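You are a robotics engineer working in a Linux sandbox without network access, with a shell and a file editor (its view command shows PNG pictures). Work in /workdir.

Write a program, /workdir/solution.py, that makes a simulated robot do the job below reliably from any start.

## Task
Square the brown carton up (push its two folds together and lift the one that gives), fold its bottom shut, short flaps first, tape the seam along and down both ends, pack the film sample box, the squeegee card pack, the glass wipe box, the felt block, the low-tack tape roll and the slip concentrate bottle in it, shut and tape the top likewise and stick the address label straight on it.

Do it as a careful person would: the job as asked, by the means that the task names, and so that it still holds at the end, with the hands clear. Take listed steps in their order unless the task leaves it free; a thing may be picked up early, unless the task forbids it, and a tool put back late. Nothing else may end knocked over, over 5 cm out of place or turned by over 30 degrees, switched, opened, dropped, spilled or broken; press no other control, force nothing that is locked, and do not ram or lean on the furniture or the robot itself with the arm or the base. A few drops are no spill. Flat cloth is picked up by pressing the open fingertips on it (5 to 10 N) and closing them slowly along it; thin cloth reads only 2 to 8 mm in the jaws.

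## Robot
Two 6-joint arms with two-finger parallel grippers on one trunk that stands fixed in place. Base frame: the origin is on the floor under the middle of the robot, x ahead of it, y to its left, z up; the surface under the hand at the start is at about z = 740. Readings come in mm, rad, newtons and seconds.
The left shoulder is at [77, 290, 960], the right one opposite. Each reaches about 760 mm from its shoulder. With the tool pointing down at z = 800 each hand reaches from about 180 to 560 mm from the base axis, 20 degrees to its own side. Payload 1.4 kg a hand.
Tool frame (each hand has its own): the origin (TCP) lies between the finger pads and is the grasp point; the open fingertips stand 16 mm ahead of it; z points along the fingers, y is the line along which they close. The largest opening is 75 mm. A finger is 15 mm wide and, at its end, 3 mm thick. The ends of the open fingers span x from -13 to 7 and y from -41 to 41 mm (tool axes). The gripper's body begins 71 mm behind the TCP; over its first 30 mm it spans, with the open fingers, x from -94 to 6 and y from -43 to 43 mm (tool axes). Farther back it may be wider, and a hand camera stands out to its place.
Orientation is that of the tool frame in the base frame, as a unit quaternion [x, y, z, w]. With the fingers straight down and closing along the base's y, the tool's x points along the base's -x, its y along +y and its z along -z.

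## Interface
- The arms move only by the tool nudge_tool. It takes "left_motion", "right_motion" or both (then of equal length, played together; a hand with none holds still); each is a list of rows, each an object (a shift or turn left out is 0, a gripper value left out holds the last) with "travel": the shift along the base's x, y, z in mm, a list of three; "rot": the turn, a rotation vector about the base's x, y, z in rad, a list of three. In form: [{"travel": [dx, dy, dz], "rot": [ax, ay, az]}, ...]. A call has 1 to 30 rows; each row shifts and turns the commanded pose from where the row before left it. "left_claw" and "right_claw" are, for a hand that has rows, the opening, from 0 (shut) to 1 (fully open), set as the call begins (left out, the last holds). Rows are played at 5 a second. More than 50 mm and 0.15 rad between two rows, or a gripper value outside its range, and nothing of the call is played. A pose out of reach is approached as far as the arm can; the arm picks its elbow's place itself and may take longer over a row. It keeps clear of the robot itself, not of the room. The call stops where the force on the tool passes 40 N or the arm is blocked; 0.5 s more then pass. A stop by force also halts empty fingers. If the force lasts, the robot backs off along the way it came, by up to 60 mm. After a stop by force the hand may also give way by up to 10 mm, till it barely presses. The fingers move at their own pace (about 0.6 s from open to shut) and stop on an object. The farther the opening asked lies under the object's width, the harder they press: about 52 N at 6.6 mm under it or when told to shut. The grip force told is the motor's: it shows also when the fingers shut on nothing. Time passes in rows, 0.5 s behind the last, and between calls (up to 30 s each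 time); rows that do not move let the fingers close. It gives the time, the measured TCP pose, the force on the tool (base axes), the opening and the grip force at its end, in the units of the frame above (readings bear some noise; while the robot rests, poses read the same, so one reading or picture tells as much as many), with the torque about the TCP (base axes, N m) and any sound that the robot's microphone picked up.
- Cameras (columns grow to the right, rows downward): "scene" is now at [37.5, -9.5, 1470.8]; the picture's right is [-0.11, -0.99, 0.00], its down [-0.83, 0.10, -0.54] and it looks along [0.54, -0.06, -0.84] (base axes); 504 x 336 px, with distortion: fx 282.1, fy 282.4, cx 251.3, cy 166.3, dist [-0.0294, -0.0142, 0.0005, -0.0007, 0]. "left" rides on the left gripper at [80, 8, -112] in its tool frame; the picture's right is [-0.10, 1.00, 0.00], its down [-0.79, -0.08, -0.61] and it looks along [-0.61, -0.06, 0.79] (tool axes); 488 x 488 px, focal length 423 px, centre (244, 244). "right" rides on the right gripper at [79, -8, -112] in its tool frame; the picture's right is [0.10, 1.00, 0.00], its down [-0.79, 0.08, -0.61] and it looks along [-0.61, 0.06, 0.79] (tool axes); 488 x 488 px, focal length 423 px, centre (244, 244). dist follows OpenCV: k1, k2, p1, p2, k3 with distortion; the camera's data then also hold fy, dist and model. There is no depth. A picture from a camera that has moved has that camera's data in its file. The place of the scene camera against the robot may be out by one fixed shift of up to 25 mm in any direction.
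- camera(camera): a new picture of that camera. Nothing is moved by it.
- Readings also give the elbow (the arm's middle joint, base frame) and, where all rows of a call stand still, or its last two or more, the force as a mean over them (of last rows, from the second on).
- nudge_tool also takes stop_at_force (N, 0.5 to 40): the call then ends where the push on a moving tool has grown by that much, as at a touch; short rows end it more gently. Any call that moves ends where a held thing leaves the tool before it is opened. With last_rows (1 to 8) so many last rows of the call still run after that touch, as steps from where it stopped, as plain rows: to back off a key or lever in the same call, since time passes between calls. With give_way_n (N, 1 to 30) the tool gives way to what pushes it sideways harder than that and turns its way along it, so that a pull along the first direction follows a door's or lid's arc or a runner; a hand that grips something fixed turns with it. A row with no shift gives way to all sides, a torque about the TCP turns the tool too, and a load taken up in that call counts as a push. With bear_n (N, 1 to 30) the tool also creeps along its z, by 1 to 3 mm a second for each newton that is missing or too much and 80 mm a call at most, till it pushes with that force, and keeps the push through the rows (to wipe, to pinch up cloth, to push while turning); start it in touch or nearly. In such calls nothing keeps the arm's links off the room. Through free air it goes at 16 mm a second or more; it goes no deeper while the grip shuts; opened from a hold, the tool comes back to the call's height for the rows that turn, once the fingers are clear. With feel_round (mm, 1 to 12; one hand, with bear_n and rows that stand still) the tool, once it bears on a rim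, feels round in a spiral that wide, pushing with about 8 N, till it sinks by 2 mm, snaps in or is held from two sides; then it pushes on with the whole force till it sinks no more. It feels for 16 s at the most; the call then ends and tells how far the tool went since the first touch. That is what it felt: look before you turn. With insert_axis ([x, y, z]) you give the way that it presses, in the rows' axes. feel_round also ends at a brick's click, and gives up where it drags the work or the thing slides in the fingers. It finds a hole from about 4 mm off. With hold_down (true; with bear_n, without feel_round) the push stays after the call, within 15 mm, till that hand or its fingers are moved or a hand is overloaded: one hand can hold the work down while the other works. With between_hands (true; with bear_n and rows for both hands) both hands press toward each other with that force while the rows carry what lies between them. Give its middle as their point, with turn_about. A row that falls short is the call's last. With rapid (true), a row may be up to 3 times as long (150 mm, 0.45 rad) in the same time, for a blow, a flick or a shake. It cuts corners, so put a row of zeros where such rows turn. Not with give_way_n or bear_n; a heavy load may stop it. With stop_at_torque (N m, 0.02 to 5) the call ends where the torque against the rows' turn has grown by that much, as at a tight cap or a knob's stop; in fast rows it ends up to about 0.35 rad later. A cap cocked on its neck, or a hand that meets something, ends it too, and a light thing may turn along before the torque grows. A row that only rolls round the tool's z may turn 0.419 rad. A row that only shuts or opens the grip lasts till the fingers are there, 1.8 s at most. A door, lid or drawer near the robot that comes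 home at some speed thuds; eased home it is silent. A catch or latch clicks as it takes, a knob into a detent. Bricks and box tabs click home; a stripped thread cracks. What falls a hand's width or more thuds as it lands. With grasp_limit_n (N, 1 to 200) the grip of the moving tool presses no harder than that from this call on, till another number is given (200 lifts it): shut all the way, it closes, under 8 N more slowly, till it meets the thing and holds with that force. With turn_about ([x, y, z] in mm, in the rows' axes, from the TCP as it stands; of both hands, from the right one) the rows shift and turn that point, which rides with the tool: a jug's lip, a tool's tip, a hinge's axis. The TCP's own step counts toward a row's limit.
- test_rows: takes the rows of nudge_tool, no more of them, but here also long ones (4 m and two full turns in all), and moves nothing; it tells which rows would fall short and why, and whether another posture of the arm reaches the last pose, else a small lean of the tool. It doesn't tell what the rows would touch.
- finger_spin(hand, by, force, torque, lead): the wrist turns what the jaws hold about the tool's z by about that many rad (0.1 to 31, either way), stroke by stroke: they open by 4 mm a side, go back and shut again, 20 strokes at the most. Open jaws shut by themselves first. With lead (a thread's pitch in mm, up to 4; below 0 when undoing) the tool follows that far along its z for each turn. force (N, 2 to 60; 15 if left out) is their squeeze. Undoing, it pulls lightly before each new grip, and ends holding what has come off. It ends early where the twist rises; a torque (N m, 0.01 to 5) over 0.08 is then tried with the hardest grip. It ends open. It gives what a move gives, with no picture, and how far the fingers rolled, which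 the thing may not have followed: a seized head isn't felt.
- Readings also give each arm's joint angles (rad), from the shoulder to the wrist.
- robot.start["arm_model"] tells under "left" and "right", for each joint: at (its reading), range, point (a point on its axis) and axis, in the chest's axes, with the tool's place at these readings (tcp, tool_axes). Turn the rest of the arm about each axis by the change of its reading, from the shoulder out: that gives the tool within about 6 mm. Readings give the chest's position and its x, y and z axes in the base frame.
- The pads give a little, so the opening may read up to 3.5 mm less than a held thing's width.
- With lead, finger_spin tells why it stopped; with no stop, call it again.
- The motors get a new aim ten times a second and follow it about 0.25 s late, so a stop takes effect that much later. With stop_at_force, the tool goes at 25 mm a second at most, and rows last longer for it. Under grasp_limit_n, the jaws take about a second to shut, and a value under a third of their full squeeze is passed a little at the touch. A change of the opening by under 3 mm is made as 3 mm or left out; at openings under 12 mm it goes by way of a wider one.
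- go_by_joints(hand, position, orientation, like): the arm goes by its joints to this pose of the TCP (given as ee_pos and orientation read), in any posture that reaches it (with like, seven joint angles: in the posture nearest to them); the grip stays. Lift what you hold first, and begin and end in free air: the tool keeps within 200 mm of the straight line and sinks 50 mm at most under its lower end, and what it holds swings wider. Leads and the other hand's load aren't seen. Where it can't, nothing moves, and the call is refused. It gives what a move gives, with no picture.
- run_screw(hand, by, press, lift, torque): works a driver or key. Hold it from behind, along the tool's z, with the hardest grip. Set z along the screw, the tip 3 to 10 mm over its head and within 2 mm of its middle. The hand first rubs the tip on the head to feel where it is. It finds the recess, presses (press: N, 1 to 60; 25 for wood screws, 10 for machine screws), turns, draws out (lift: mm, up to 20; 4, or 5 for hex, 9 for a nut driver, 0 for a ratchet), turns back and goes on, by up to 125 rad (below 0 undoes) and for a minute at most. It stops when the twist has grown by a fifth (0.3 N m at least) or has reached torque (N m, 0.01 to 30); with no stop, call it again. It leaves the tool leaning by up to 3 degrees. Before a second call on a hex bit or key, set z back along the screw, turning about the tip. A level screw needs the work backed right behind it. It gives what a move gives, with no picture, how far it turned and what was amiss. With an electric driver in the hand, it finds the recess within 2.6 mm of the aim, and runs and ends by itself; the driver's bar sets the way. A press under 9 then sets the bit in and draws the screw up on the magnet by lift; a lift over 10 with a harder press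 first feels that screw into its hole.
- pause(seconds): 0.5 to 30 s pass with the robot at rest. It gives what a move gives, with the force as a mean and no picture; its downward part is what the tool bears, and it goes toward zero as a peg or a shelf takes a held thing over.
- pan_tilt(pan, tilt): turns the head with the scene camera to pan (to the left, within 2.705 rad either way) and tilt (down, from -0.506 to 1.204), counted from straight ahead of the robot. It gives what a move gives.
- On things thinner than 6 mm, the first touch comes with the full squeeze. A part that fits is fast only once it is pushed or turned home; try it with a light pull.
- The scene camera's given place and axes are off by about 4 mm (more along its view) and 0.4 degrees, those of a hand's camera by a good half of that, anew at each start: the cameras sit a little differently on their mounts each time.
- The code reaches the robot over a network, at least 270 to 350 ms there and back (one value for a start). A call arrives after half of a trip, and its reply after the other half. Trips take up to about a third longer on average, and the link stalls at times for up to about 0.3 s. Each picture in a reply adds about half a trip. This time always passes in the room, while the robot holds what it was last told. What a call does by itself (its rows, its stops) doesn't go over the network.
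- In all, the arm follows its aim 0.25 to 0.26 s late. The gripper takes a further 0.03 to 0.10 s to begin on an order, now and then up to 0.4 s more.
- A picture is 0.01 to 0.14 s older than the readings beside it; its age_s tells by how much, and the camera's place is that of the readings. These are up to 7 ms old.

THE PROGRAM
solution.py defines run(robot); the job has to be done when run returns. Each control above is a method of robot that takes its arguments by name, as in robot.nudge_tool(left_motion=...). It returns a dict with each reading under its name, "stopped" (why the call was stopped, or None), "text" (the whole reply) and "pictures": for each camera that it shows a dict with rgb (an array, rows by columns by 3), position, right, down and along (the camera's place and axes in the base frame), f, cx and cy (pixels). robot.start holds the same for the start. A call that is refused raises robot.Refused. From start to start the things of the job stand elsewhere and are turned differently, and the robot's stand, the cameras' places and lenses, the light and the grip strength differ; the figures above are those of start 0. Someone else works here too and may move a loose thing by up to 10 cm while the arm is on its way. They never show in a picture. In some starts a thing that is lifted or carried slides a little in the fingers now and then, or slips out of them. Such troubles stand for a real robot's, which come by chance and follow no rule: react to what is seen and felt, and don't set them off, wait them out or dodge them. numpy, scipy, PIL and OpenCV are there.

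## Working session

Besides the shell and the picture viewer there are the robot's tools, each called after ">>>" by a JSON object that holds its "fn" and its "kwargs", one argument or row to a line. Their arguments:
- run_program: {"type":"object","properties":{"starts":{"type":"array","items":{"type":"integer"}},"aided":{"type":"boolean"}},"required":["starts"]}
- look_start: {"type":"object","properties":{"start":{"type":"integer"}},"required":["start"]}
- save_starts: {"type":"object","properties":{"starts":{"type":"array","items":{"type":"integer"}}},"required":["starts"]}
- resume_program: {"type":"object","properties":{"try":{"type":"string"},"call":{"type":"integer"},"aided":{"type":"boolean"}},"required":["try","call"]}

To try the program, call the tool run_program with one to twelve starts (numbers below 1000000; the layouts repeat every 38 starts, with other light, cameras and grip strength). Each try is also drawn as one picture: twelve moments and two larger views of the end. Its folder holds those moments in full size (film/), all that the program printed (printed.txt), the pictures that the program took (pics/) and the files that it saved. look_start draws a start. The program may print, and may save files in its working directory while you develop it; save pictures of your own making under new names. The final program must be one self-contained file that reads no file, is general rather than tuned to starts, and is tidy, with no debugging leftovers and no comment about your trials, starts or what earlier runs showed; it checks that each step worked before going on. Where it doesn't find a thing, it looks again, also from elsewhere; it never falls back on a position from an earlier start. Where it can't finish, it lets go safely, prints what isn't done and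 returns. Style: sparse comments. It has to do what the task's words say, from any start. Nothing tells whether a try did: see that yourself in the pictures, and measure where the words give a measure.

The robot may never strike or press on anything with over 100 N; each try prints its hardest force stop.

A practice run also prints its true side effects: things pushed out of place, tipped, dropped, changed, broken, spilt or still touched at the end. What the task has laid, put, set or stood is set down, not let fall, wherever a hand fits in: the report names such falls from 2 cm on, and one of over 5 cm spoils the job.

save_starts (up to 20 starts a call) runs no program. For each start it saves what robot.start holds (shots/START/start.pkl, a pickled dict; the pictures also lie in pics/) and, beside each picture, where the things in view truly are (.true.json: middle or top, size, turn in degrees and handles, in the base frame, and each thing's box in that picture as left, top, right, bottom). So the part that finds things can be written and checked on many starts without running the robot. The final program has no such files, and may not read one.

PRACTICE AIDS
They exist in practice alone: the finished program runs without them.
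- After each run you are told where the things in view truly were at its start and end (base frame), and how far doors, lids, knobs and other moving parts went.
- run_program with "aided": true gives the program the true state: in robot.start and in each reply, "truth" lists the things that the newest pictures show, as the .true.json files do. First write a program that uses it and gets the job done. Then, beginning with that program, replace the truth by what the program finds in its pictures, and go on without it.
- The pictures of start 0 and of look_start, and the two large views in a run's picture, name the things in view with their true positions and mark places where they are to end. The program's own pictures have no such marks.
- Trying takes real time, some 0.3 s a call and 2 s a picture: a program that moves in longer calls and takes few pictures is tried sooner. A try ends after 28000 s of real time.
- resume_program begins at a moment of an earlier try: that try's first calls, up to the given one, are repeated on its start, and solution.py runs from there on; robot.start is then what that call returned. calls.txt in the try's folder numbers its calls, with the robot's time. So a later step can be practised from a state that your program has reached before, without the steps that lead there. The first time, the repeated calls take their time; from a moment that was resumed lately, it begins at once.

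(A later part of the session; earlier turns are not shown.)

```bash
cd /workdir && cat src/square.py src/job.py src/shapes.py src/dev.py exp/p2.py
```

```text
# ---------------------------------------------------------------- squaring

def in_plane(lean, pitch):
    """Tool axes in the flat carton's frame: fingers leant towards its right fold, and pitched towards its top."""
    return rot(EX, rad(pitch)) @ facing((math.sin(rad(lean)), 0, -math.cos(rad(lean))), -EY)


def right_corner(angle):
    return vec(LENGTH / 2 + WIDTH * math.cos(rad(angle)), 0, BOARD + WIDTH * math.sin(rad(angle)))


def diagonal(angle):
    return unit(vec(-LENGTH / 2, 0, BOARD) - right_corner(angle))


def prop(pitch, lean, along=0.0):
    return pointed((-LENGTH / 2 - 2, along, 0), in_plane(lean, pitch))


def raiser(pitch, angle, along=0.0):
    R = in_plane(np.interp(angle, (20, 35, 50, 65), (-8, 2, 8, 14)), pitch)
    return pointed(right_corner(angle) + (np.interp(angle, (2, 25), (3, 7)), along, 0) + R[:, 2] * np.interp(angle, (2, 14, 25), (9.2, 10, 12)), R)


def fork(pitch, angle, along=0.0):
    half = rad(angle) / 2
    inward = vec(-math.cos(half), 0, -math.sin(half))
    depth = (15 - BOARD / math.cos(half) * math.cos(half) ** 2) / math.tan(half) - BOARD * math.sin(half)
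    return pointed(right_corner(angle) + (0, along, 0) + depth * inward, in_plane(-np.clip(90 - angle / 2, 28, 58), pitch))


class Squaring:
    def ground(self, B):
        """Frame on the table under the middle of the front wall, x to the right fold."""
        x = unit(B[:3, 0] * (1, 1, 0))
        middle = B[:3, 3] - x * WIDTH / 2 * math.cos(self.box.shear)
        return pose((middle[0], middle[1], TABLE), np.column_stack([x, np.cross(EZ, x), EZ]))

    def squaring_merit(self, F, skip=()):
        """How well the hands can square the carton on the frame F, and with what pitch each."""
        b, how = self.bot, dict(skip=['arm', 'table', 'carton', *skip], opening=0)
        left = max((b.merit('left', [F @ prop(p, 25), F @ prop(p, 40), shifted(F @ prop(p, 25), 50 * EZ)], **how) - 0.4 * abs(p - 8), p) for p in (8, 0, 16, 24))
        right = max((b.merit('right', [F @ raiser(p, a) for a in (2, 35, 65)] + [F @ fork(p, a) for a in (45, 90, 140)], **how) - 0.4 * abs(p - 8), p)
                    for p in (8, 16, 24, 32))
        return min(left[0], right[0]), left[1], right[1]

    def flat_spot(self, skip=()):
        """The place nearest to the flat carton's at which it can be squared well."""
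        here = place_of(self.box.pose)
        others = [s for name, group in self.bot.solids.items() if name not in ('carton', *skip) for s in group]
        places = [here] + [vec(x, y, rad(a)) for x in range(350, 511, 20) for y in range(-190, 51, 20) for a in (-90, -100, -80, -110, -70)]

        def effort(x):
            return norm(x[:2] - here[:2]) + 150 * abs(wrap(x[2] - here[2]))
        best = (-1e3, here)
        for x in sorted(places, key=effort):
            toll = 0.03 * effort(x) + 6 * (effort(x) > 0)
            points = beads(lying(*x).solids(), 40)[:, :3]
            room = min(distances(points, others).min() - 15, self.on_table(points) + 50, 25) if effort(x) else 25
            if room - toll > best[0]:
                best = max(best, (min(room, self.squaring_merit(self.ground(lying(*x).pose), skip)[0]) - toll, x), key=lambda o: o[0])
        print('   flat spot', best[0], here, best[1]) #DEV
        return best[1]

    def slide_flat(self, goal):
        """Slide and turn the flat carton with a fingertip of each hand on it."""
        b, here = self.bot, place_of(self.box.pose)
        change = np.r_[goal[:2] - here[:2], wrap(goal[2] - here[2])]
        change *= min(1, rad(50) / (abs(change[2]) + 1e-6))
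        path = [level(*(here + t * change), TABLE + 11) for t in np.linspace(0, 1, 7)]

        def options(h):
            for spot, lean, veer in itertools.product([(x, y, 0) for x in (-130, -70, 0, 70, 130) for y in (-85, 0, 85)], (20, 35, 50), (0, 20)):
                points = [apply(P, spot) for P in path]
                poses = [pointed(p, leaning(heading_of(p - (60, SIGN[h] * 300, 0)) + SIGN[h] * rad(-veer), rad(lean), math.pi)) for p in points]
                yield b.merit(h, poses[::3] + [shifted(poses[0], 40 * EZ)], 15, skip=['arm', 'table', 'carton'], opening=0) - 0.05 * lean, vec(*spot), poses

        def pairs():
            lefts, rights = ([o for o in options(h) if o[0] > -5] for h in SIDES)
            balls = [[b.arm[h].balls(np.array([b.posture(h, T) for T in o[2][::3]]), 0) for o in group] for h, group in zip(SIDES, (lefts, rights))]
            for (left, one), (right, two) in itertools.product(zip(lefts, balls[0]), zip(rights, balls[1])):
                if norm(left[1] - right[1]) > 135:
                    yield min(left[0], right[0], ball_gaps(one, two).min() - 35) - 0.02 * norm(left[1] + right[1]), left[2], right[2]
        poses = dict(zip(SIDES, self.choose(pairs(), 'slide the carton', -10)))
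        self.together(**{h: shifted(poses[h][0], 40 * EZ) for h in SIDES}, claw={'left': 0, 'right': 0})
        if self.stirred():
            return
        b.move(**{h: poses[h][0] for h in SIDES}, speed=50)
        b.move(press={h: -7 * EZ for h in SIDES}, least=3)
        b.move(**{h: poses[h][1:] for h in SIDES}, speed=50, rest=1)
        self.note('slid') #DEV
        b.move(press={h: np.zeros(3) for h in SIDES}, least=2)
        b.move(**{h: shifted(poses[h][-1], 40 * EZ) for h in SIDES}, speed=90)
        self.box = lying(*(here + change))
        self.retire()
        self.find_flat()

    def open_flat(self):
        """Push the two folds together and lift the right one, which gives."""
        b, box = self.bot, self.box
        F = self.ground(box.pose)
        _, low, high = self.squaring_merit(F)
        x = F[:3, 0]
        left, right = F @ prop(low, 25), F @ raiser(high, 2.2)
        self.together(left=shifted(left, 45 * EZ - 13 * x), right=shifted(right, 45 * EZ + 12 * x), claw={'left': 0, 'right': 0})
        if self.stirred():
            return
        b.move(left=shifted(left, 18 * EZ - 13 * x), right=shifted(right, 18 * EZ + 12 * x), speed=80)
        b.settle(*SIDES)
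        b.move(left=shifted(left, -13 * x), right=shifted(right, 12 * x), speed=40)
        b.move(left=left, right=right, speed=40)
        b.move(press={'left': 26 * x - 2 * EZ, 'right': -26 * x + 0.5 * EZ}, least=12)
        self.note('pressed') #DEV
        for angle in (3, 4.5, 6, 8, 11, 14):
            b.move(right=F @ raiser(high, angle), speed=10)
            self.note('lift') #DEV
        for angle, force in ((25, 12), (35, 8), (50, 6), (65, 6)):
            push = force * F[:3, :3] @ diagonal(angle)
            b.move(right=F @ raiser(high, angle), press={'right': push, 'left': -(push @ x) * x - 2 * EZ}, speed=40)
            self.note('arc') #DEV
        b.move(right=[F @ raiser(high, a) for a in (52, 40)], press={h: np.zeros(3) for h in SIDES}, speed=60)
        b.move(left=shifted(left, 50 * EZ - 25 * x), right=shifted(F @ raiser(high, 40), 45 * EZ + 35 * x), speed=80)
        for shear in (38, 2.2, 20, 55):
            self.box = lying(*apply(F, (WIDTH / 2 * math.cos(rad(shear)), 0, 0))[:2], heading_of(x), rad(shear))
            if self.survey(reach=40):
                return
        raise Trouble('lost sight of the carton')

    def set_square(self, most):
        """Bend the walls past square, so far that they spring back to it."""
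        b, box = self.bot, self.box
        F, start = self.ground(box.pose), deg(box.shear)
        _, low, high = self.squaring_merit(F)
        x = F[:3, 0]
        left, right = F @ prop(low, 40), F @ fork(high, start)
        self.together(left=shifted(left, 30 * EZ - 20 * x), right=right @ pose((0, 0, -55)), claw={'left': 0, 'right': 30})
        if self.stirred():
            return
        b.move(left=shifted(left, 12 * EZ - 10 * x), right=right @ pose((0, 0, -25)), speed=60)
        b.settle(*SIDES)
        b.move(left=[shifted(left, -10 * x), left], right=[right @ pose((0, 0, -10)), right], speed=30)
        for angles in np.linspace(start, 100, 7)[1:].reshape(2, 3):
            push = 5 * F[:3, :3] @ diagonal(angles[-1])
            b.move(right=[F @ fork(high, a) for a in angles], press={'right': push - 7 * EZ * (angles[-1] > 99), 'left': -(push @ x) * x - 2 * EZ}, speed=45)
            self.note('fork') #DEV
        b.move(left=shifted(left, 12 * EZ - 35 * x), right=F @ fork(high, 104), press={'left': np.zeros(3), 'right': -10 * EZ - 1.5 * x}, speed=45)
        b.move(left=shifted(left, 70 * EZ - 130 * x), speed=120)
        self.note('alone') #DEV
        b.move(right=[F @ fork(high, a) for a in np.linspace(110, most, 5)], press={'right': -5.5 * EZ}, speed=45, rest=5)
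        self.note('most') #DEV
        b.move(right=[F @ fork(high, a) for a in np.linspace(most, 92, 6)[1:]], press={'right': -2 * EZ}, speed=50)
        b.move(right=[F @ fork(high, 86) @ pose((0, 0, z)) for z in (-5, -50)], press={'right': np.zeros(3)}, speed=50)
        self.box = lying(*apply(F, (0, 0, 0))[:2], heading_of(x), rad(86))
        self.survey(reach=45)


# ---------------------------------------------------------------- the job

class Job(Looking, Squaring, Folding, Taping, Turning, Packing, Labelling):
    def __init__(self, robot):
        self.bot = Bot(robot)
        self.scene_error = np.zeros(6)
        self.goods = all_goods()
        self.box = self.gun = self.label = self.bounds = None
        self.taped, self.done = set(), []

    def retire(self):
        b = self.bot
        away = {h: self.aside(h) for h in SIDES if norm(b.aim(h)[:3, 3] - self.aside(h)[:3, 3]) > 40}
        if away:
            self.together(**away)

    def stirred(self):
        """Look whether the carton still is where it was."""
        before = self.box.pose
        if self.survey():
            return abs(twist(inv(before) @ self.box.pose) * (1, 1, 1, 150, 150, 150)).max() > 6
        self.take_stock()
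        return True

    def begin(self):
        b = self.bot
        b.solids['unknown'] = [block(np.eye(4), (200, -800, 700), (900, 800, 815))]
        b.solids['poster'] = [block(np.eye(4), (600, -450, TABLE), (950, 450, 1010))]
        b.last = b.robot.pan_tilt(pan=0.0, tilt=1.0)
        b.travel(left=self.aside('left'), right=self.aside('right'), claw={'left': 75, 'right': 75})
        view = self.look('scene')
        self.bounds = table_bounds(view)
        b.solids['poster'] = spot_poster(view, self.bounds) or b.solids['poster']
        self.find_flat()
        self.calibrate()
        del b.solids['unknown']
        self.take_stock()

    def square_up(self):
        for _ in range(10):
            shear, here = deg(self.box.shear), place_of(self.box.pose)
            if shear > 79:
                return
            if shear > 15:
                self.set_square(140)
                continue
            goal = self.flat_spot()
            if norm(goal[:2] - here[:2]) + 150 * abs(wrap(goal[2] - here[2])) > 20:
                self.slide_flat(goal)
            else:
                self.open_flat()
        raise Trouble('the carton does not stay square')


# ---------------------------------------------------------------- the things

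LENGTH, WIDTH, FLAP, BOARD = 220.0, 150.0, 75.5, 3.5
RIM = {'front': 50.5, 'back': 50.5, 'left': 46.8, 'right': 46.8}
END = {'top': 1.0, 'bottom': -1.0}
SHORT, LONG = ('left', 'right'), ('front', 'back')


def wall_frames(B, shear):
    """For each wall its inner face's frame (x along it, y outward, z to the top) and its length."""
    across = vec(-math.cos(shear), math.sin(shear), 0)
    out = {}
    for name, middle, along, size in (('front', across * WIDTH / 2, EX, LENGTH), ('back', -across * WIDTH / 2, -EX, LENGTH),
                                      ('left', -EX * LENGTH / 2, across, WIDTH), ('right', EX * LENGTH / 2, -across, WIDTH)):
        out[name] = B @ pose(middle, np.column_stack([along, np.cross(EZ, along), EZ])), size
    return out


def flap_frame(W, wall, end, angle):
    """A flap's frame at its crease: y outward, z to its free edge."""
    return W @ pose((0, 0, END[end] * RIM[wall]), rot(EY, 0 if end == 'top' else math.pi) @ rot(EX, angle))


class Carton:
    """Where the carton is (x to its right wall, z to its top), how square, and how its flaps stand."""

    def __init__(self, B, shear):
        self.pose, self.shear = B, shear
        self.flaps = {(wall, end): 0.0 for wall in RIM for end in END}

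    def crease(self, wall, end, angle=0.0):
        return flap_frame(wall_frames(self.pose, self.shear)[wall][0], wall, end, angle)

    def flap(self, wall, end):
        half = LENGTH / 2 - 1.5 if wall in LONG else WIDTH / 2 - 3
        return block(self.crease(wall, end, self.flaps[wall, end]), (-half, 0, 0), (half, BOARD, FLAP))

    def solids(self, but=()):
        walls = [block(W, (-size / 2, 0, -RIM[wall]), (size / 2, BOARD, RIM[wall]))
                 for wall, (W, size) in wall_frames(self.pose, self.shear).items()]
        return walls + [self.flap(*key) for key in self.flaps if key not in but]

    def prisms(self):
        return [cuboid(*solid) for solid in self.solids()]

    def moved(self, B, shear=None, flaps=()):
        other = Carton(B, self.shear if shear is None else shear)
        other.flaps = {**self.flaps, **dict(flaps)}
        return other

    def settled(self):
        """The carton as it would rest on the table."""
        corners = np.concatenate(corners_of(self.prisms()))
        return self.moved(shifted(self.pose, (TABLE - corners[:, 2].min()) * EZ))


FLAT_SHEAR = rad(2.2)
LYING = np.column_stack([EX, -EZ, EY])


def lying(x, y, yaw, shear=FLAT_SHEAR):
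    return Carton(pose((x, y, TABLE + BOARD + WIDTH / 2 * math.sin(shear)), rot(EZ, yaw) @ LYING), shear)


def flat_carton(B):
    """The flat carton with the creases and slots of its upper side."""
    box = Carton(B, FLAT_SHEAR)
    walls = wall_frames(B, FLAT_SHEAR)
    lines = [Groove(walls[w][0], (5 - walls[w][1] / 2, BOARD, s * RIM[w]), (walls[w][1] / 2 - 5, BOARD, s * RIM[w])) for w in ('left', 'back') for s in (1, -1)]
    lines += [Groove(walls['back'][0], (LENGTH / 2 + dx, BOARD, low), (LENGTH / 2 + dx, BOARD, high)) for dx, low, high in ((0.7, 56, 118), (0.7, -56, -118), (0, -42, 42))]
    return box.prisms() + lines


def level(x, y, yaw, z=TABLE):
    return pose((x, y, z), rot(EZ, yaw))


def place_of(T):
    return vec(T[0, 3], T[1, 3], heading_of(T[:3, 0]))


import time, json, sys, pickle
np.set_printoptions(precision=1, suppress=True, linewidth=200)
T0 = time.time()
QUIET = [False]
def _log(self, hands):
    L = self.last
    for h in hands:
        if QUIET[0]: break
        T = self.at(h); a = self.aim(h)
        print('  [%.1f] %s p%s e%s r%s F%s w%.1f' % (L['time_s'], h[0], T[:3, 3].round(0).astype(int), (T[:3, 3] - a[:3, 3]).round(1), np.degrees(rotvec(T @ inv(a))).round(0).astype(int), self.push(h), L[h + '_width']))
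    extra = [l for l in L['text'].split('\n') if not any(l.startswith(k) for k in ('time_s', 'left_', 'right_', 'chest', 'head pan', 'left joints', 'right joints'))]
    extra = [l for l in extra if l and not l.startswith('stops so far')]
    if VERBOSE[0] > 1: print('RAW', L['text'][:60].replace('\n', '/'), '...', L['text'][-200:].replace('\n', '/'))
    if L['stopped'] or extra: print('   >> [%.1f]' % L['time_s'], ' / '.join(extra)[:300])
Bot.log = _log
def things(r):
    t = r.get('truth') or []
    t = t['things'] if isinstance(t, dict) else t
    return {x['name']: x for x in t}
def snap(b, cam='scene', note='', show='carton'):
    r = b.robot.camera(camera=cam)
    T = things(r); o = []
    for n, x in T.items():
        if any(k in n for k in show.split(',')) and 'inside' not in n:
            n = n.replace('brown carton ', '').replace(' flap', '').replace('bottom', 'B').replace('top', 'T')
            if 'now' in x: o.append('%s %d' % (n, x['now']) + (' c%s' % [int(a) for a in x['centre']] if 'wall' in n else ''))
            else: o.append('%s %s y%d t%d' % (n, [int(a) for a in x['centre']], x['yaw'], x['tilt']))
    print('SNAP', cam, note, 'wall %.0f' % (time.time() - T0), '; '.join(o))
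    return r
NCALL = [0]
class Counted:
    def __init__(s, r): s.r = r; s.start = r.start; s.Refused = r.Refused
    def __getattr__(s, n):
        f = getattr(s.r, n)
        def g(**k):
            NCALL[0] += 1
            return f(**k)
        return g
def devbot(robot, start=None):
    import os
    robot = Counted(robot)
    b = Bot(robot); S = robot.start
    if robot.start['time_s'] > 0:
        import glob
        c = []
        for f in glob.glob('/workdir/ck/%s_*.pkl' % start):
            t, x = map(float, os.path.basename(f)[:-4].split('_')[1:3])
            if -0.3 < S['time_s'] - t < 1.6 and abs(x - S['left_ee_pos'][0]) < 1.5: c.append((-os.path.getmtime(f), f))
        key = min(c)[1][9:]
        b.arm, b.memo = pickle.load(open('/workdir/' + key, 'rb'))
        b.arm = {h: Arm.__new__(Arm) for h in SIDES} if False else {h: _arm(d) for h, d in b.arm.items()}
    else:
        b.memo = {}
        S = pickle.load(open('/workdir/v/skew.pkl', 'rb'))
        for h in SIDES:
            b.arm[h].skew = S[str(start), h]; b.resync(h)
    b.start = start; b.solids = b.memo.setdefault('solids', {})
    return b
def _arm(d):
    a = Arm.__new__(Arm); a.opening, a.holds = 0.0, np.zeros((0, 4)); a.__dict__.update(d); return a
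def ck(b, note=''):
    L = b.last
    pickle.dump(({h: a.__dict__ for h, a in b.arm.items()}, b.memo), open('/workdir/ck/%s_%.1f_%.1f.pkl' % (b.start, L['time_s'], L['left_ee_pos'][0]), 'wb'))
    print('CK', note, L['time_s'], 'call +%d' % NCALL[0])
def tip(p, R): return pose(np.asarray(p, float) - R @ vec(0, 0, 16), R)
def live(b, keys='wall'):
    T = things(b.last); o = []
    for n, x in T.items():
        if any(k in n for k in keys.split(',')) and 'inside' not in n:
            n = n.replace('brown carton ', '').replace(' flap', '').replace('bottom', 'B').replace('top', 'T')
            if 'now' in x: o.append('%s %d' % (n, x['now']) + (' c%s' % [int(a) for a in x['centre']] if 'wall' in n else ''))
            else: o.append('%s %s y%d t%d' % (n, [int(a) for a in x['centre']], x['yaw'], x['tilt']))
    return '; '.join(o)
def true_carton(r):
    T = things(r); i = T['brown carton inside']
    return i
CAM = {'left': pose((80, 8, -112), np.column_stack([unit([-0.10, 1, 0]), unit(np.cross([-0.61, -0.06, 0.79], [-0.10, 1, 0])), unit([-0.61, -0.06, 0.79])])),
       'right': pose((79, -8, -112), np.column_stack([unit([0.10, 1, 0]), unit(np.cross([-0.61, 0.06, 0.79], [0.10, 1, 0])), unit([-0.61, 0.06, 0.79])]))}
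def look(h, target, d, dist, up):
    """tool pose so that the camera looks along d at target; 'up' = where picture top points"""
    d = unit(d); y = -unit(np.asarray(up, float) - d * np.dot(up, d)); C = pose(np.asarray(target, float) - d * dist, np.column_stack([np.cross(y, d), y, d]))
    U, _, V = np.linalg.svd(CAM[h][:3, :3])
    return C @ turned(np.eye(4), EX, rad(-6)) @ inv(pose(CAM[h][:3, 3], U @ V))
def save_view(b, h, name):
    r = b.robot.camera(camera=h); p = dict(r['pictures'][h]); v = View(p)
    if h in SIDES: P = b.at(h) @ inv(b.reading(h)) @ v.pose @ small(b.arm[h].skew[16:22])
    else: P = v.pose
    pickle.dump((p, P, {k: b.at(k) for k in SIDES}, things(r)), open(name + '.pkl', 'wb'))
    return r
def gun_true(r):
    g = [x for n, x in things(r).items() if 'gun' in n]
    return pose(g[0]['centre'], rot(EZ, rad(g[0]['yaw']))) if g else None
def gunpose(B, s, z, lam):
    x = vec(-math.sin(lam), 0, -math.cos(lam)); y = vec(-math.cos(lam), 0, math.sin(lam)); R = np.column_stack([x, y, np.cross(x, y)])
    return B @ pose(vec(s, 0, z) - R @ vec(142, -50, 0), R)
def extra(b):
    return [l for l in b.last['text'].split('\n') if not any(l.startswith(k) for k in ('time_s', 'left_', 'right_', 'chest', 'head pan', 'left joints', 'right joints'))]
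def box_true(r):
    """box frame: x to right wall, z to top, y to front wall; shear angle"""
    T = things(r); w = [x['now'] for n, x in T.items() if n.endswith(('left wall', 'right wall'))] + [180 - x['now'] for n, x in T.items() if n.endswith('back wall')]
    th = rad(np.mean(w)) if w else rad(88); c, s = 75 * math.cos(th), 75 * math.sin(th)
    M = dict(front=(-c, s + 1.75), back=(c, -s - 1.75), left=(-111.75, 0), right=(111.75, 0)); P = []; Q = []
    for n, x in T.items():
        k = n.split()[2:]
        if n == 'brown carton': P.append((*M['front'], 0)); Q.append(x['centre'])
        elif n == 'brown carton inside': P.append((-c, s - 74.2, -45)); Q.append(x['top'])
        elif n.startswith('brown') and k[-1] == 'wall': P.append((*M[k[0]], 0)); Q.append(x['centre'])
        elif n.startswith('brown') and k[-1] == 'flap':
            P.append((*M[k[0]], (50.5 if k[0] in ('front', 'back') else 46.8) * (1 if k[1] == 'top' else -1))); Q.append(x['pivot'])
    if len(P) < 3: return None, th
    P, Q = np.array(P), np.array(Q); U, S, V = np.linalg.svd((Q - Q.mean(0)).T @ (P - P.mean(0)))
    if S[1] < 500: return None, th
    R = U @ np.diag([1, 1, np.linalg.det(U @ V)]) @ V
    return pose(Q.mean(0) - R @ P.mean(0), R), th
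def boxline(b, r=None):
    r = r or b.last; B, th = box_true(r)
    f = ' '.join('%s%s%d' % (n.split()[2][0].upper(), n.split()[3][0], x['now']) for n, x in sorted(things(r).items(), key=lambda a: a[0].split()[::-1]) if n.endswith('flap') and abs(x['now']) >= 2)
    if B is None: return 'nobox ' + f
    return 'box %d,%d,%d yaw%.0f%s sh%.0f %s' % (*B[:3, 3], deg(math.atan2(B[1, 0], B[0, 0])), (' z%.2f,%.2f,%.2f' % tuple(B[:3, 2])) * int(abs(B[2, 2]) < 0.9995), deg(th), f)
def state(b, note=''):
    print(note, '%.0fs' % b.last['time_s'], boxline(b), '|', ' '.join('%s e%d,%d,%d F%d,%d,%d' % (h[0], *b.error(h).round(), *b.push(h).round()) for h in SIDES), b.last['stopped'] or '')
def scene(b):
    r = b.robot.camera(camera='scene'); b.last = {**b.last, 'truth': r.get('truth')}; return r

def true_world(b, start=None):
    T = {}
    for c in ('scene', 'left', 'right'): T.update({x['name']: x for x in json.load(open('/workdir/shots/%d/pics/000_%s.true.json' % (b.start, c)))['things']})
    T.update(things(b.last))
    for n, x in T.items():
        if 'size' in x and 'centre' in x and not n.startswith('brown'):
            b.solids[n] = [(pose(x['centre'], rot(EZ, rad(x['yaw']))), vec(*x['size']) / 2)]
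    if b.start == 15:
        b.solids['poster'] = [block(np.eye(4), (720, -180, 740), (950, 240, 1010))]
        b.solids.setdefault('label feeder', [block(pose((656, -285, 777)), (-85, -60, -37), (60, 60, 40))])
        b.solids.setdefault('red tape gun', [(pose((475, -390, 769)), vec(160, 70, 29))])
    see_box(b)
def see_box(b):
    B, th = box_true(b.last)
    if B is not None:
        T = things(b.last); A = b.memo.setdefault('flaps', {})
        A.update({tuple(n.split()[2:4]): rad(x['now']) for n, x in T.items() if n.endswith('flap')})
        c = Carton(B, th); c.flaps.update(A); b.solids['carton'] = c.solids()
    return B, th

VERBOSE = [0]
import builtins
LOG = []
def print(*a, **k):
    if __name__ == '__main__' or 'Fake' in globals(): return builtins.print(*a, **k)
    if not LOG: LOG.append(open('log.txt', 'w'))
    builtins.print(*a, **k, file=LOG[0], flush=True)
class DevJob(Job):
    def __init__(s, robot):
        s.fake = type(robot).__name__ == 'Fake'; QUIET[0] = True
        robot = robot if s.fake else Counted(robot)
        Job.__init__(s, robot); s.gauge = np.eye(4); s.shots = 0; s.T = {}
        S = robot.start
        if s.fake: return robot.setup(s)
        if S['time_s'] > 0:
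            import glob, os
            c = []
            for f in glob.glob('/workdir/runs/*/ck_*.pkl'):
                t, x, y = map(float, os.path.basename(f)[:-4].split('_')[1:4])
                if -0.5 < S['time_s'] - t < 3 and abs(x - S['left_joint angles'][0]) < 0.01 and abs(y - S['right_ee_pos'][0]) < 1.5: c.append((abs(S['time_s'] - t) // 2, -os.path.getmtime(f), f))
            print('resume', min(c)[2]); s.restore(min(c)[2])
    def restore(s, f):
        d = pickle.load(open(f, 'rb')); b = s.bot
        for h in SIDES: b.arm[h].__dict__.update(d['arm'][h])
        b.solids = d['solids']; s.__dict__.update(d['job']); s.box = Carton(None, 0); s.box.__dict__.update(d['box'])
        for g, e in zip(s.goods, d['goods']): g.pose = e['pose']; g.__dict__.update({k: v for k, v in e.items() if k not in g.__dict__})
    def ck(s, t=''):
        if s.fake: return
        b = s.bot; L = b.last
        d = dict(arm={h: a.__dict__ for h, a in b.arm.items()}, solids=b.solids, box=s.box.__dict__, goods=[g.__dict__ for g in s.goods], job={k: v for k, v in s.__dict__.items() if k not in ('bot', 'box', 'goods', 'fake', 'shots')})
        pickle.dump(d, open('ck_%.1f_%.3f_%.1f_%s.pkl' % (L['time_s'], L['left_joint angles'][0], L['right_ee_pos'][0], t.replace(' ', '-')), 'wb'))
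        print('CK', t, '%.0fs' % L['time_s'], 'call +%d' % NCALL[0], 'cpu %.0f' % time.process_time())
    def saw(s, name, v):
        if s.fake: return
        s.shots += 1; s.T.update(things(s.bot.last))
        pickle.dump(dict(rgb=v.rgb.astype(np.uint8), open=np.packbits(v.open > 0), pose=v.pose, focal=v.focal, centre=v.centre, dist=v.dist, truth=things(s.bot.last), gauge=s.gauge, name=name,
                         box=s.box and dict(s.box.__dict__), taped=s.taped, at={h: s.bot.at(h) for h in SIDES}, w={h: s.bot.width(h) for h in SIDES}, gun=s.gun), open('v%03d.pkl' % s.shots, 'wb'))
    def calibrated(s, S):
        c = s.T.get('brown carton'); print('cal', [round(e.left) for _, _, e in S], s.scene_error[:3], len(s.places))
        if c:
            t = level(*c['centre'][:2], rad(c['yaw'])) @ pose((75, 0, 0)); m = place_of(s.box.pose)
            s.gauge = pose(np.r_[m[:2] - t[:2, 3], 0]); print('gauge', s.gauge[:2, 3], deg(wrap(m[2] - rad(c['yaw']))))
    def truebox(s):
        B, th = box_true(s.bot.last)
        return (None, th) if B is None else (s.gauge @ B, th)
    def surveyed(s, v, box, share, cov):
        B, th = s.truebox(); o = 'survey v%d %.0fs %.2f %.2f at %d,%d,%d y%d sh%d' % (s.shots, s.bot.last['time_s'], share, cov, *box.pose[:3, 3], deg(heading_of(box.pose[:3, 0])), deg(box.shear))
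        T = things(s.bot.last); fl = {k: deg(a) for k, a in box.flaps.items()}
        if B is not None: o += ' | err %s r%s sh%.0f' % ((box.pose[:3, 3] - B[:3, 3]).round().astype(int), np.degrees(rotvec(box.pose @ inv(B))).round().astype(int), deg(box.shear - th))
        for k, a in fl.items():
            x = T.get('brown carton %s %s flap' % k)
            if k not in s.taped and (abs(a) > 4 or x and abs(x['now']) > 4): o += ' %s%s%d/%s' % (k[0][0].upper(), k[1][0], a, '%d' % x['now'] if x else '?')
        print(o)
    def confirmed(s, v, parts, share, cov): print('   confirm v%d %.2f %.2f' % (s.shots, share, cov), np.concatenate(corners_of(parts)).mean(0).round())
    def stocked(s, g, P, v):
        x = s.T.get(g.name)
        print('   stock v%d' % s.shots, g.name[:5], '%.2f' % v.score, 'MISSING' if P is None else P[:2, 3].round().astype(int), '' if P is None or not x else 'err %s %.0f' % ((P[:2, 3] - apply(s.gauge, x['centre'])[:2]).round(), 0 if g.is_round else deg(wrap(heading_of(P[:3, 0]) - rad(x['yaw']), math.pi))))
    def rep(s, S, t):
        if not s.fake: print('  roll', t, s.roller(S).round(0), 'F', (s.bot.push('right') @ S[:3, :3]).round(0), boxline(s.bot)[:22])
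    def tipnote(s): s.note('tips')
    def shot(s, t, h='right'):
        if s.fake: return
        b = s.bot; s.look(h); x = things(b.last).get('address label'); print(t, 'v%d' % s.shots, 'e', b.error(h).round(), 'F', b.push(h).round(), 'w', b.width(h), x and (x['centre'], x['yaw'], x['tilt'], x['foot_top_z']))
    def note(s, t):
        if not s.fake: state(s.bot, '   ' + t + ''.join(' %s%s' % (h[0], np.round(s.bot.last[h + '_contact_force']).astype(int)) for h in SIDES) * VERBOSE[0])
def run(robot):
    j=DevJob(robot); b=j.bot; VERBOSE[0]=2
    j.open_flat()
```

```bash
cd /workdir && cat src/sight.py src/room.py
```

```text
# ---------------------------------------------------------------- looking

def camera_mount(h):
    s = SIGN[h]
    x, z = unit((-0.10 * s, 1, 0)), unit((-0.61, -0.06 * s, 0.79))
    x = unit(x - z * (x @ z))
    return pose((80, 8 * s, -112), np.column_stack([x, np.cross(z, x), z]))


def peering(h, target, R, distance):
    """The tool pose with axes R from which the hand's camera sees a target above the fingers."""
    mount = camera_mount(h)
    return pointed(target, R, mount[:3, 3] + distance * unit(mount[:3, :3] @ (0, -0.2, 1)))


def finger_clouds(opening):
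    side = [(6, 18, 4), (-7, 18, 4), (10, -8, 8), (11, -40, 26), (-50, -44, 22), (11, -66, 38), (-94, -66, 38)]
    fingers = [[(x, s * (opening / 2 + k * thick - 1), z) for x, z, thick in side for k in (0, 1)] for s in (1, -1)]
    return fingers + [list(itertools.product((-94, 9), (-70, 70), (-65, -72)))]


def scene_pose(given, error):
    return shifted(given @ pose(R=small(error)[:3, :3]), error[:3])


SCENE_SPREAD = np.r_[13, 12, 9, np.radians([0.25] * 3)]
JITTER = np.r_[0.3, 0.3, 0.3, np.radians([0.1] * 3)]


class Sighting:
    """How the flat carton lay before a camera, and how well that is known."""

    def __init__(self, view, B, reach):
        own = brown(view)
        start = search(view, own, lambda x: flat_carton(lying(*x).pose), [place_of(B) + (0, 0, a) for a in (0, -0.07, 0.07)], reach)[0]
        B = lying(*start).pose
        x, share, spread = fit(view, own, lambda x: flat_carton(B @ small(x)), np.zeros(6), (20, 20, 20, 0.08, 0.08, 0.08), (12, 6, 3, 1.5, 1.0))
        self.relative = inv(view.pose) @ B @ small(x)
        self.good = share > 0.7 and cover(view, own, flat_carton(B @ small(x)))[1] > 0.9
        carried = slopes(lambda d: twist(inv(self.relative) @ small(d) @ self.relative), np.zeros(6), 1e-3 * JITTER)[1] * JITTER
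        self.weight = np.linalg.inv(np.linalg.cholesky(6 * spread + carried @ carried.T))
        self.camera = None
        self.share = share #DEV

    def miss(self, camera, B):
        return self.weight @ twist(inv(self.relative) @ inv(camera) @ B)


class Looking:
    def look(self, name):
        """A new view, from where its camera truly is and with the robot's own parts left out."""
        b = self.bot
        reply = b.robot.camera(camera=name)
        b.last = {**b.last, **reply}
        view = View(reply['pictures'][name])
        view.given = view.pose
        if name in SIDES:
            view.pose = b.at(name) @ inv(b.reading(name)) @ view.given @ small(b.arm[name].skew[16:])
            view.open *= 1 - view.paint([apply(b.at(name), cloud) for cloud in finger_clouds(b.width(name))], 7)
        else:
            view.pose = scene_pose(view.given, self.scene_error)
        for h in SIDES:
            if h != name:
                centres, radii = b.arm[h].balls(b.posture(h, b.at(h)))
                view.hide_balls(centres[0], radii + 12)
        self.saw(name, view) #DEV
        return view

    def sight_flat(self, name, reach):
        b, view = self.bot, self.look(name)
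        seen = Sighting(view, self.box.pose, reach)
        if name in SIDES:
            reading, way = b.reading(name), b.arm[name].way
            seen.camera = lambda skew: b.arm[name].true(reading, skew, way) @ inv(reading) @ view.given @ small(skew[16:])
        else:
            seen.camera = lambda error: scene_pose(view.given, error)
        return seen

    def adjust(self, sightings):
        """Find the errors of the arms and cameras, and the carton's places, that explain all the sightings."""
        b, n = self.bot, len(SKEW_SPREAD)
        parts = {'left': slice(0, n), 'right': slice(n, 2 * n), 'scene': slice(2 * n, 2 * n + 6)}
        places = 1 + max(k for k, _, _ in sightings)
        x = np.r_[b.arm['left'].skew, b.arm['right'].skew, self.scene_error, np.ravel(self.places)]
        spread = np.r_[SKEW_SPREAD, SKEW_SPREAD, SCENE_SPREAD, (200, 200, 2) * places]
        prior = np.r_[SKEW_USUAL, SKEW_USUAL, np.zeros(6), x[2 * n + 6:]]
        for _ in range(3):
            normal, pull = np.diag(spread ** -2), (prior - x) / spread ** 2
            for k, name, seen in sightings:
                own = np.r_[np.arange(len(x))[parts[name]], 2 * n + 6 + 3 * k + np.arange(3)]
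                miss, J = slopes(lambda y: seen.miss(seen.camera(y[:-3]), lying(*y[-3:]).pose), x[own], 1e-4 * spread[own])
                trust = 1 / (1 + miss @ miss / 40) if sum(other == name for _, other, _ in sightings) > 4 else 1
                normal[np.ix_(own, own)] += trust * J.T @ J
                pull[own] -= trust * J.T @ miss
                seen.left = norm(miss) #DEV
            x = x + np.linalg.solve(normal, pull)
        for h in SIDES:
            arm = b.arm[h]
            q = arm.joints(arm.aim)[0]
            arm.skew = x[parts[h]]
            arm.aim = arm.reached(q)
        self.scene_error, self.places = x[parts['scene']], list(x[2 * n + 6:].reshape(-1, 3))
        self.box = lying(*self.places[-1])
        self.cov = np.linalg.inv(normal) #DEV

    def varied_poses(self, h, target, count):
        """Poses that show a target to the hand's camera, with the joints set as differently as may be."""
        b, rng = self.bot, np.random.default_rng(0)
        poses = [peering(h, target, R, rng.uniform(340, 440)) for R in Rotation.random(2500, rng).as_matrix()
                 if R[2, 2] < 0.1 and (R @ camera_mount(h)[:3, :3] @ (0, -0.2, 1))[2] < -0.62]
        poses = [T for T in poses if solve_arm(h, T)[1] > 0.2 and b.merit(h, [T], 40) > 33]
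        Q = np.array([b.posture(h, T) for T in poses]) * (2, 1.5, 1.5, 1, 1, 0.7)
        chosen = [int(np.argmin(np.linalg.norm(Q - Q.mean(0), axis=1)))]
        while len(chosen) < min(count, len(Q)):
            chosen.append(int(np.argmax(np.linalg.norm(Q[:, None] - Q[chosen], axis=2).min(1))))
        here = b.posture(h) * (2, 1.5, 1.5, 1, 1, 0.7)
        while chosen:
            k = min(chosen, key=lambda k: norm(Q[k] - here))
            chosen.remove(k)
            here = Q[k]
            yield poses[k]

    def find_flat(self):
        view = self.look('scene')
        place = spot_flat(view, over_table(view, self.bounds))
        if place is None:
            raise Trouble('the flat carton is not to be seen')
        self.box = lying(*place)
        self.bot.solids['carton'] = self.box.solids()

    def calibrate(self):
        """Learn how the arms and cameras differ from their readings by viewing the flat carton from many postures."""
        b = self.bot
        self.places = [place_of(self.box.pose)]
        sightings = [(0, 'scene', self.sight_flat('scene', 10))]
        for h in SIDES * 3:
            if sum(name == h for _, name, _ in sightings) >= 7:
                continue
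            kept = len(sightings)
            for T in self.varied_poses(h, self.box.pose[:3, 3], 10):
                with contextlib.suppress(Trouble):
                    b.travel(**{h: T})
                    seen = self.sight_flat(h, 70)
                    if seen.good:
                        sightings.append((len(self.places) - 1, h, seen))
                        if len(sightings) - kept in (1, 3):
                            self.adjust(sightings)
            b.travel(**{h: self.aside(h)})
            self.find_flat()
            first = next(seen for k, name, seen in sightings if name == 'scene' and k == len(self.places) - 1)
            again = self.sight_flat('scene', 10)
            if abs(twist(inv(first.relative) @ again.relative)[[0, 2, 4]] * (1, 1, 150)).max() > 2.0:
                del sightings[kept:]
                self.places.append(place_of(self.box.pose))
                sightings.append((len(self.places) - 1, 'scene', again))
            self.adjust(sightings)
        if min(sum(name == h for _, name, _ in sightings) for h in SIDES) < 5:
            raise Trouble('the hand cameras do not see the carton')
        self.adjust(sightings)
        self.calibrated(sightings) #DEV

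    def survey(self, flaps=(), reach=20.0):
        """Find the carton anew near where it should be; flaps names those whose angles are in doubt. False if it isn't there."""
        box, view = self.box, self.look('scene')
        view.open *= 1 - view.paint(corners_of(gun_shape(self.gun)) * ('gun' in self.bot.solids), 2)
        own = brown(view)
        R = box.pose[:3, :3]
        k = int(np.argmax(abs(R[2])))
        tilt = np.cross(R[:, k] * np.sign(R[2, k]), EZ)
        R = Rotation.from_rotvec(tilt).as_matrix() @ R
        upper = [(wall, end) for wall in RIM for end in END if END[end] * R[2, 2] > 0.5 and (wall, end) not in self.taped]

        def model(x):
            return box.moved(pose((x[0], x[1], 0), rot(EZ, x[2]) @ R), x[3], zip(upper, x[4:])).settled()

        def shape(x):
            return model(x).prisms()
        guess = np.r_[box.pose[:2, 3], 0, box.shear, [box.flaps[key] for key in upper]]
        spread = np.r_[reach, reach, 0.005 * reach, 1e-3 if self.taped else 0.06, [0.1] * len(upper)]
        starts = [guess + d for turn in (0, -0.1, 0.1, -0.2, 0.2, -0.35, 0.35)[:3 if reach < 40 else 7]
                  for shear in ((0,) if reach < 40 or self.taped else (0, -0.2, 0.2)) for d in [np.r_[0, 0, turn, shear, [0] * len(upper)]]]
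        fits = [fit(view, own, shape, guess, spread, (3.0, 1.5), start) for start in [guess] + search(view, own, shape, starts, 1.5 * reach)[:2]]
        x = max((f[0] for f in fits), key=lambda x: support(view, own, shape(x)))
        for key in flaps:
            i = 4 + upper.index(key)
            tries = [np.r_[x[:i], angle, x[i + 1:]] for angle in np.radians(range(0, 100, 6))]
            x = max(tries, key=lambda y: support(view, own, shape(y)) - 3 * abs(y[i] - guess[i]))
        x, share, _ = fit(view, own, shape, np.r_[guess[:3], x[3:]], spread, (2.0, 1.2), x)
        found = share > 0.55 and cover(view, own, shape(x))[1] > 0.8
        self.surveyed(view, model(x), share, cover(view, own, shape(x))[1]) #DEV
        if found:
            self.box.__dict__.update(model(x).__dict__)
        self.bot.solids['carton'] = self.box.solids()
        return found

    def confirm(self, h, shape, colours, x, spread):
        """Refine a thing's place with a hand's camera; None if it isn't there."""
        view = self.look(h)
        middle = np.concatenate(corners_of(shape(x))).mean(0)
        own, blur = colours(view), max(1.0, zoom(view, middle))
        x, share, _ = fit(view, own, shape, x, spread, (5 * blur, 2.5 * blur, blur))
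        self.confirmed(view, shape(x), share, cover(view, own, shape(x))[1]) #DEV
        return x if share > 0.55 and cover(view, own, shape(x))[1] > 0.7 else None

    def take_stock(self):
        """With the arms out of the way, find everything that lies on the table."""
        b = self.bot
        self.retire()
        view = self.look('scene')
        if self.box.shear < 2 * FLAT_SHEAR:
            self.find_flat()
        else:
            self.survey(reach=70)
        self.bounds = table_bounds(view) if self.box.shear < 2 * FLAT_SHEAR else self.bounds
        b.solids['poster'] = spot_poster(view, self.bounds) or b.solids['poster']
        view.open *= 1 - view.paint(corners_of(self.box.prisms() + [cuboid(*solid) for solid in b.solids['poster']]), 1)
        if 'address label' not in self.done:
            L = spot_label(view, over_table(view, self.bounds, LABEL_LEVEL), LABEL_LEVEL)
            if L is not None:
                self.label_lies(L)
        if not b.arm['right'].load[0]:
            G = spot_gun(view, over_table(view, self.bounds, GUN_LEVEL))
            if G is not None:
                self.gun_lies(G)
                view.open *= 1 - view.paint([cuboid(*solid).corners() for solid in b.solids['gun']], 1)
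        for good in self.goods:
            if good.name not in self.done:
                P = spot_good(view, good, over_table(view, self.bounds, TABLE + good.size[2] / 2))
                self.stocked(good, P, view) #DEV
                if P is not None:
                    self.place_good(good, P)


# ---------------------------------------------------------------- keeping clear

BODY = [(pose((-30, 0, 700)), vec(200, 410, 170)), (pose((0, 0, 1200)), vec(45, 45, 400))] + [(pose((70, y, 940)), vec(58, 58, 80)) for y in (300, -300)]
REACH = vec(450, 450, 350, 220, 190, 110)


def block(T, low, high):
    """A solid box given by two corners in the frame T."""
    low, high = np.asarray(low, float), np.asarray(high, float)
    return T @ pose((low + high) / 2), abs(high - low) / 2


def beads(solids, size):
    """Balls that fill the solids: rows of x, y, z, radius."""
    out = []
    for T, half in solids:
        n = np.maximum(1, np.round(2 * half / size)).astype(int)
        cells = np.stack(np.meshgrid(*[(2 * np.arange(k) + 1) / k - 1 for k in n]), -1).reshape(-1, 3) * half
        out += [np.c_[apply(T, cells), np.full(len(cells), 0.8 * norm(half / n))]]
    return np.concatenate(out)


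def hand_balls(side, opening, fingers=True):
    w, c = opening / 2, 8 * SIGN[side]
    balls = [(-44, 0, -135, 32), (-44, 0, -105, 33), (5, c, -122, 11), (30, c, -120, 11), (55, c, -118, 11), (86, c, -118, 19)]
    for s in (-1, 1):
        balls += [(x, 24 * s, -72, 25) for x in (-72, -44, -16)] + [(x, s * (w + 12), -52, 17) for x in (-72, -40, -8)]
        balls += [(-8, s * (w + 6), -27, 15), (-32, s * (w + 4), -31, 11), (-6, s * (w + 1), -6, 10), (0, s * w, 10, 6)] * fingers
    return np.array(balls, float)


def arm_balls(side, Q, tool):
    """Centres and radii of the balls that stand for an arm, for many postures at once."""
    s = SIGN[side]
    q = np.atleast_2d(Q).T[..., None]
    r = np.cos(q[0]) * EX - s * np.sin(q[0]) * EY
    t = s * np.sin(q[0]) * EX + np.cos(q[0]) * EY

    def along(a):
        return r * np.sin(a) + EZ * np.cos(a)
    shoulder = vec(60, s * 300, 960) + 20 * r
    elbow = shoulder + UPPER * along(q[1])
    knee = elbow + 60 * along(q[1] + q[2] - math.pi / 2)
    wrist = elbow + FORE * along(q[1] + q[2] - FORE_BEND)
    a, yaw, roll = q[1] + q[2] + q[3], s * (q[4] - math.pi / 2), -s * q[5]
    link, back = along(a), along(a - math.pi / 2)
    palm = wrist + WRIST * link
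    across, z = t * np.cos(yaw) - link * np.sin(yaw), link * np.cos(yaw) + t * np.sin(yaw)
    axes = np.stack([across * np.sin(roll) - back * np.cos(roll), across * np.cos(roll) + back * np.sin(roll), z], 1)
    links = [(shoulder + (elbow - shoulder) * k, 42) for k in (0.5, 0.75)] + [(elbow, 48), (knee, 42)]
    links += [(knee + (wrist - knee) * k, 33) for k in (0.2, 0.4, 0.6, 0.8, 1)]
    links += [((wrist + palm) / 2, 33), (palm, 35), (palm + 45 * back, 32), (palm + 72 * back, 33)]
    centres = np.concatenate([np.stack([p for p, _ in links], 1), palm[:, None] + (tool[:, :3] + TOOL) @ axes], 1)
    return centres, np.r_[[k for _, k in links], tool[:, 3]]


def distances(points, solids):
    """Distance of each point from the nearest solid (negative inside)."""
    best = np.full(points.shape[:-1], 1e3)
    for T, half in solids:
        d = abs((points - T[:3, 3]) @ T[:3, :3]) - half
        best = np.minimum(best, np.sqrt((np.maximum(d, 0) ** 2).sum(-1)) + np.minimum(d.max(-1), 0))
    return best


def ball_gaps(first, second):
    (a, ra), (b, rb) = first, second
    d = (a * a).sum(-1)[:, :, None] + (b * b).sum(-1)[:, None] - 2 * a @ b.transpose(0, 2, 1)
    return (np.sqrt(np.maximum(d, 0)) - ra[:, None] - rb).min((1, 2))


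def line(a, b, step=18.0):
    return np.linspace(a, b, 2 + int(norm((b - a) * REACH) / step))


def find_way(start, goal, free):
    """Joint-space corners of a path from start to goal on which free() holds, or None."""
    def joins(a, b):
        return free(line(a, b)).all()
    if joins(start, goal):
        return [start, goal]
    rng = np.random.default_rng(1)
    trees = [([start], [-1]), ([goal], [-1])]

    def grow(tree, target):
        nodes, parents = tree
        k = int(np.argmin((((np.array(nodes) - target) * REACH) ** 2).sum(1)))
        steps = line(nodes[k], target)[:40]
        good = int(np.argmin(np.r_[free(steps), False])) - 1
        if good < 1:
            return False
        for i in [*range(6, good, 6), good]:
            nodes.append(steps[i])
            parents.append(k)
            k = len(nodes) - 1
        return np.allclose(nodes[-1], target)

    def branch(tree):
        k, out = len(tree[0]) - 1, []
        while k >= 0:
            out.append(tree[0][k])
            k = tree[1][k]
        return out
    for n in range(900):
        spread = 0.3 + n / 400
        target = start + (goal - start) * rng.random() + rng.normal(size=6) * spread
        size = len(trees[n % 2][0])
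        grow(trees[n % 2], np.clip(target, LOW + 0.1, HIGH - 0.1))
        if len(trees[n % 2][0]) > size and grow(trees[1 - n % 2], trees[n % 2][0][-1]):
            path = branch(trees[0])[::-1] + branch(trees[1])[1:]
            break
    else:
        return None
    for _ in range(60):
        if len(path) < 3:
            break
        i, j = sorted(rng.choice(len(path) - 1, 2, replace=False))
        a, b = (path[k] + (path[k + 1] - path[k]) * rng.random() for k in (i, j))
        if joins(a, b):
            path = path[:i + 1] + [a, b] + path[j + 1:]
    k = 0
    while k + 2 < len(path):
        if joins(path[k], path[k + 2]):
            del path[k + 1]
        else:
            k += 1
    return path
```

>>> {"fn": "resume_program", "kwargs": {
  "try": "056_start15",
  "call": 53,
  "aided": true
}}

```text
start 15: the program crashed; ended at 97 s after 0 calls; force stops 0; side effects: none; picture: runs/057_start15/film.png
truly, at the start (base frame, mm): brown carton middle [445.0, 35.0, 742.0], turned -90.0 degrees; film sample box middle [599.0, 401.0, 758.0], turned -113.0 degrees; brown carton inside top [400.0, 35.0, 818.0], turned -90.0 degrees; squeegee card pack middle [481.0, 327.0, 749.0], turned 11.0 degrees; glass wipe box middle [629.0, 127.0, 754.0], turned 49.0 degrees; felt block middle [365.0, 252.0, 752.0], turned 155.0 degrees; low-tack tape roll middle [314.0, 398.0, 749.0], turned 112.0 degrees; slip concentrate bottle middle [697.0, 279.0, 775.0], turned -142.0 degrees; brown carton left bottom flap middle [360.0, 70.0, 748.0], turned to 0.0 degrees (shut 90.0, open 0.0); brown carton back bottom flap middle [356.0, -115.0, 751.0], turned to 0.0 degrees (shut 90.0, open 0.0); brown carton front bottom flap middle [356.0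, 35.0, 742.0], turned to 0.0 degrees (shut 90.0, open 0.0); brown carton left wall middle [445.0, 70.0, 748.0], turned to 2.0 degrees (shut 90.0, open 0.0); brown carton back wall middle [445.0, -115.0, 751.0], turned to 178.0 degrees (shut 90.0, open 0.0); brown carton left top flap middle [530.0, 70.0, 748.0], turned to 0.0 degrees (shut 90.0, open 0.0); brown carton front top flap middle [534.0, 35.0, 742.0], turned to 0.0 degrees (shut 90.0, open 0.0); brown carton back top flap middle [534.0, -115.0, 751.0], turned to 0.0 degrees (shut 90.0, open 0.0)
truly, at the end (base frame, mm): brown carton middle [445.0, 35.0, 742.0], turned -90.0 degrees; film sample box middle [599.0, 401.0, 758.0], turned -113.0 degrees; brown carton inside top [400.0, 35.0, 818.0], turned -90.0 degrees; squeegee card pack middle [481.0, 327.0, 749.0], turned 11.0 degrees; glass wipe box middle [629.0, 127.0, 754.0], turned 49.0 degrees; felt block middle [365.0, 252.0, 752.0], turned 155.0 degrees; low-tack tape roll middle [314.0, 398.0, 749.0], turned 112.0 degrees; slip concentrate bottle middle [697.0, 279.0, 775.0], turned -142.0 degrees; address label middle [630.0, -285.0, 815.0], turned -90.0 degrees; red tape gun middle [469.0, -396.0, 769.0], turned 2.0 degrees; brown carton right bottom flap middle [360.0, -150.0, 744.0], turned to -0.0 degrees (shut 90.0, open 0.0)
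truly, parts that move: brown carton left bottom flap turns from 90 (shut) to 0 (open) degrees: 0 at the start, 0 to 0 on the way, 0 at the end; brown carton back bottom flap turns from 90 (shut) to 0 (open) degrees: 0 at the start, 0 to 0 on the way, 0 at the end; brown carton front bottom flap turns from 90 (shut) to 0 (open) degrees: 0 at the start, 0 to 0 on the way, 0 at the end; brown carton left wall turns from 90 (shut) to 0 (open) degrees: 2 at the start, 2 to 2 on the way, 2 at the end; brown carton back wall turns from 90 (shut) to 0 (open) degrees: 178 at the start, 178 to 178 on the way, 178 at the end; brown carton left top flap turns from 90 (shut) to 0 (open) degrees: 0 at the start, 0 to 0 on the way, 0 at the end; brown carton front top flap turns from 90 (shut) to 0 (open) degrees: 0 at the start, 0 to 0 on the way, 0 at the end; brown carton back top flap turns from 90 (shut) to 0 (open) degrees: 0 at the start, 0 to 0 on the way, 0 at the end
Traceback (most recent call last):
  File "solution.py", line 2431, in run
    j=DevJob(robot); b=j.bot; VERBOSE[0]=2
  File "solution.py", line 2385, in __init__
    print('resume', min(c)[2]); s.restore(min(c)[2])
                    ~~~^^^
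ValueError: min() iterable argument is empty
```

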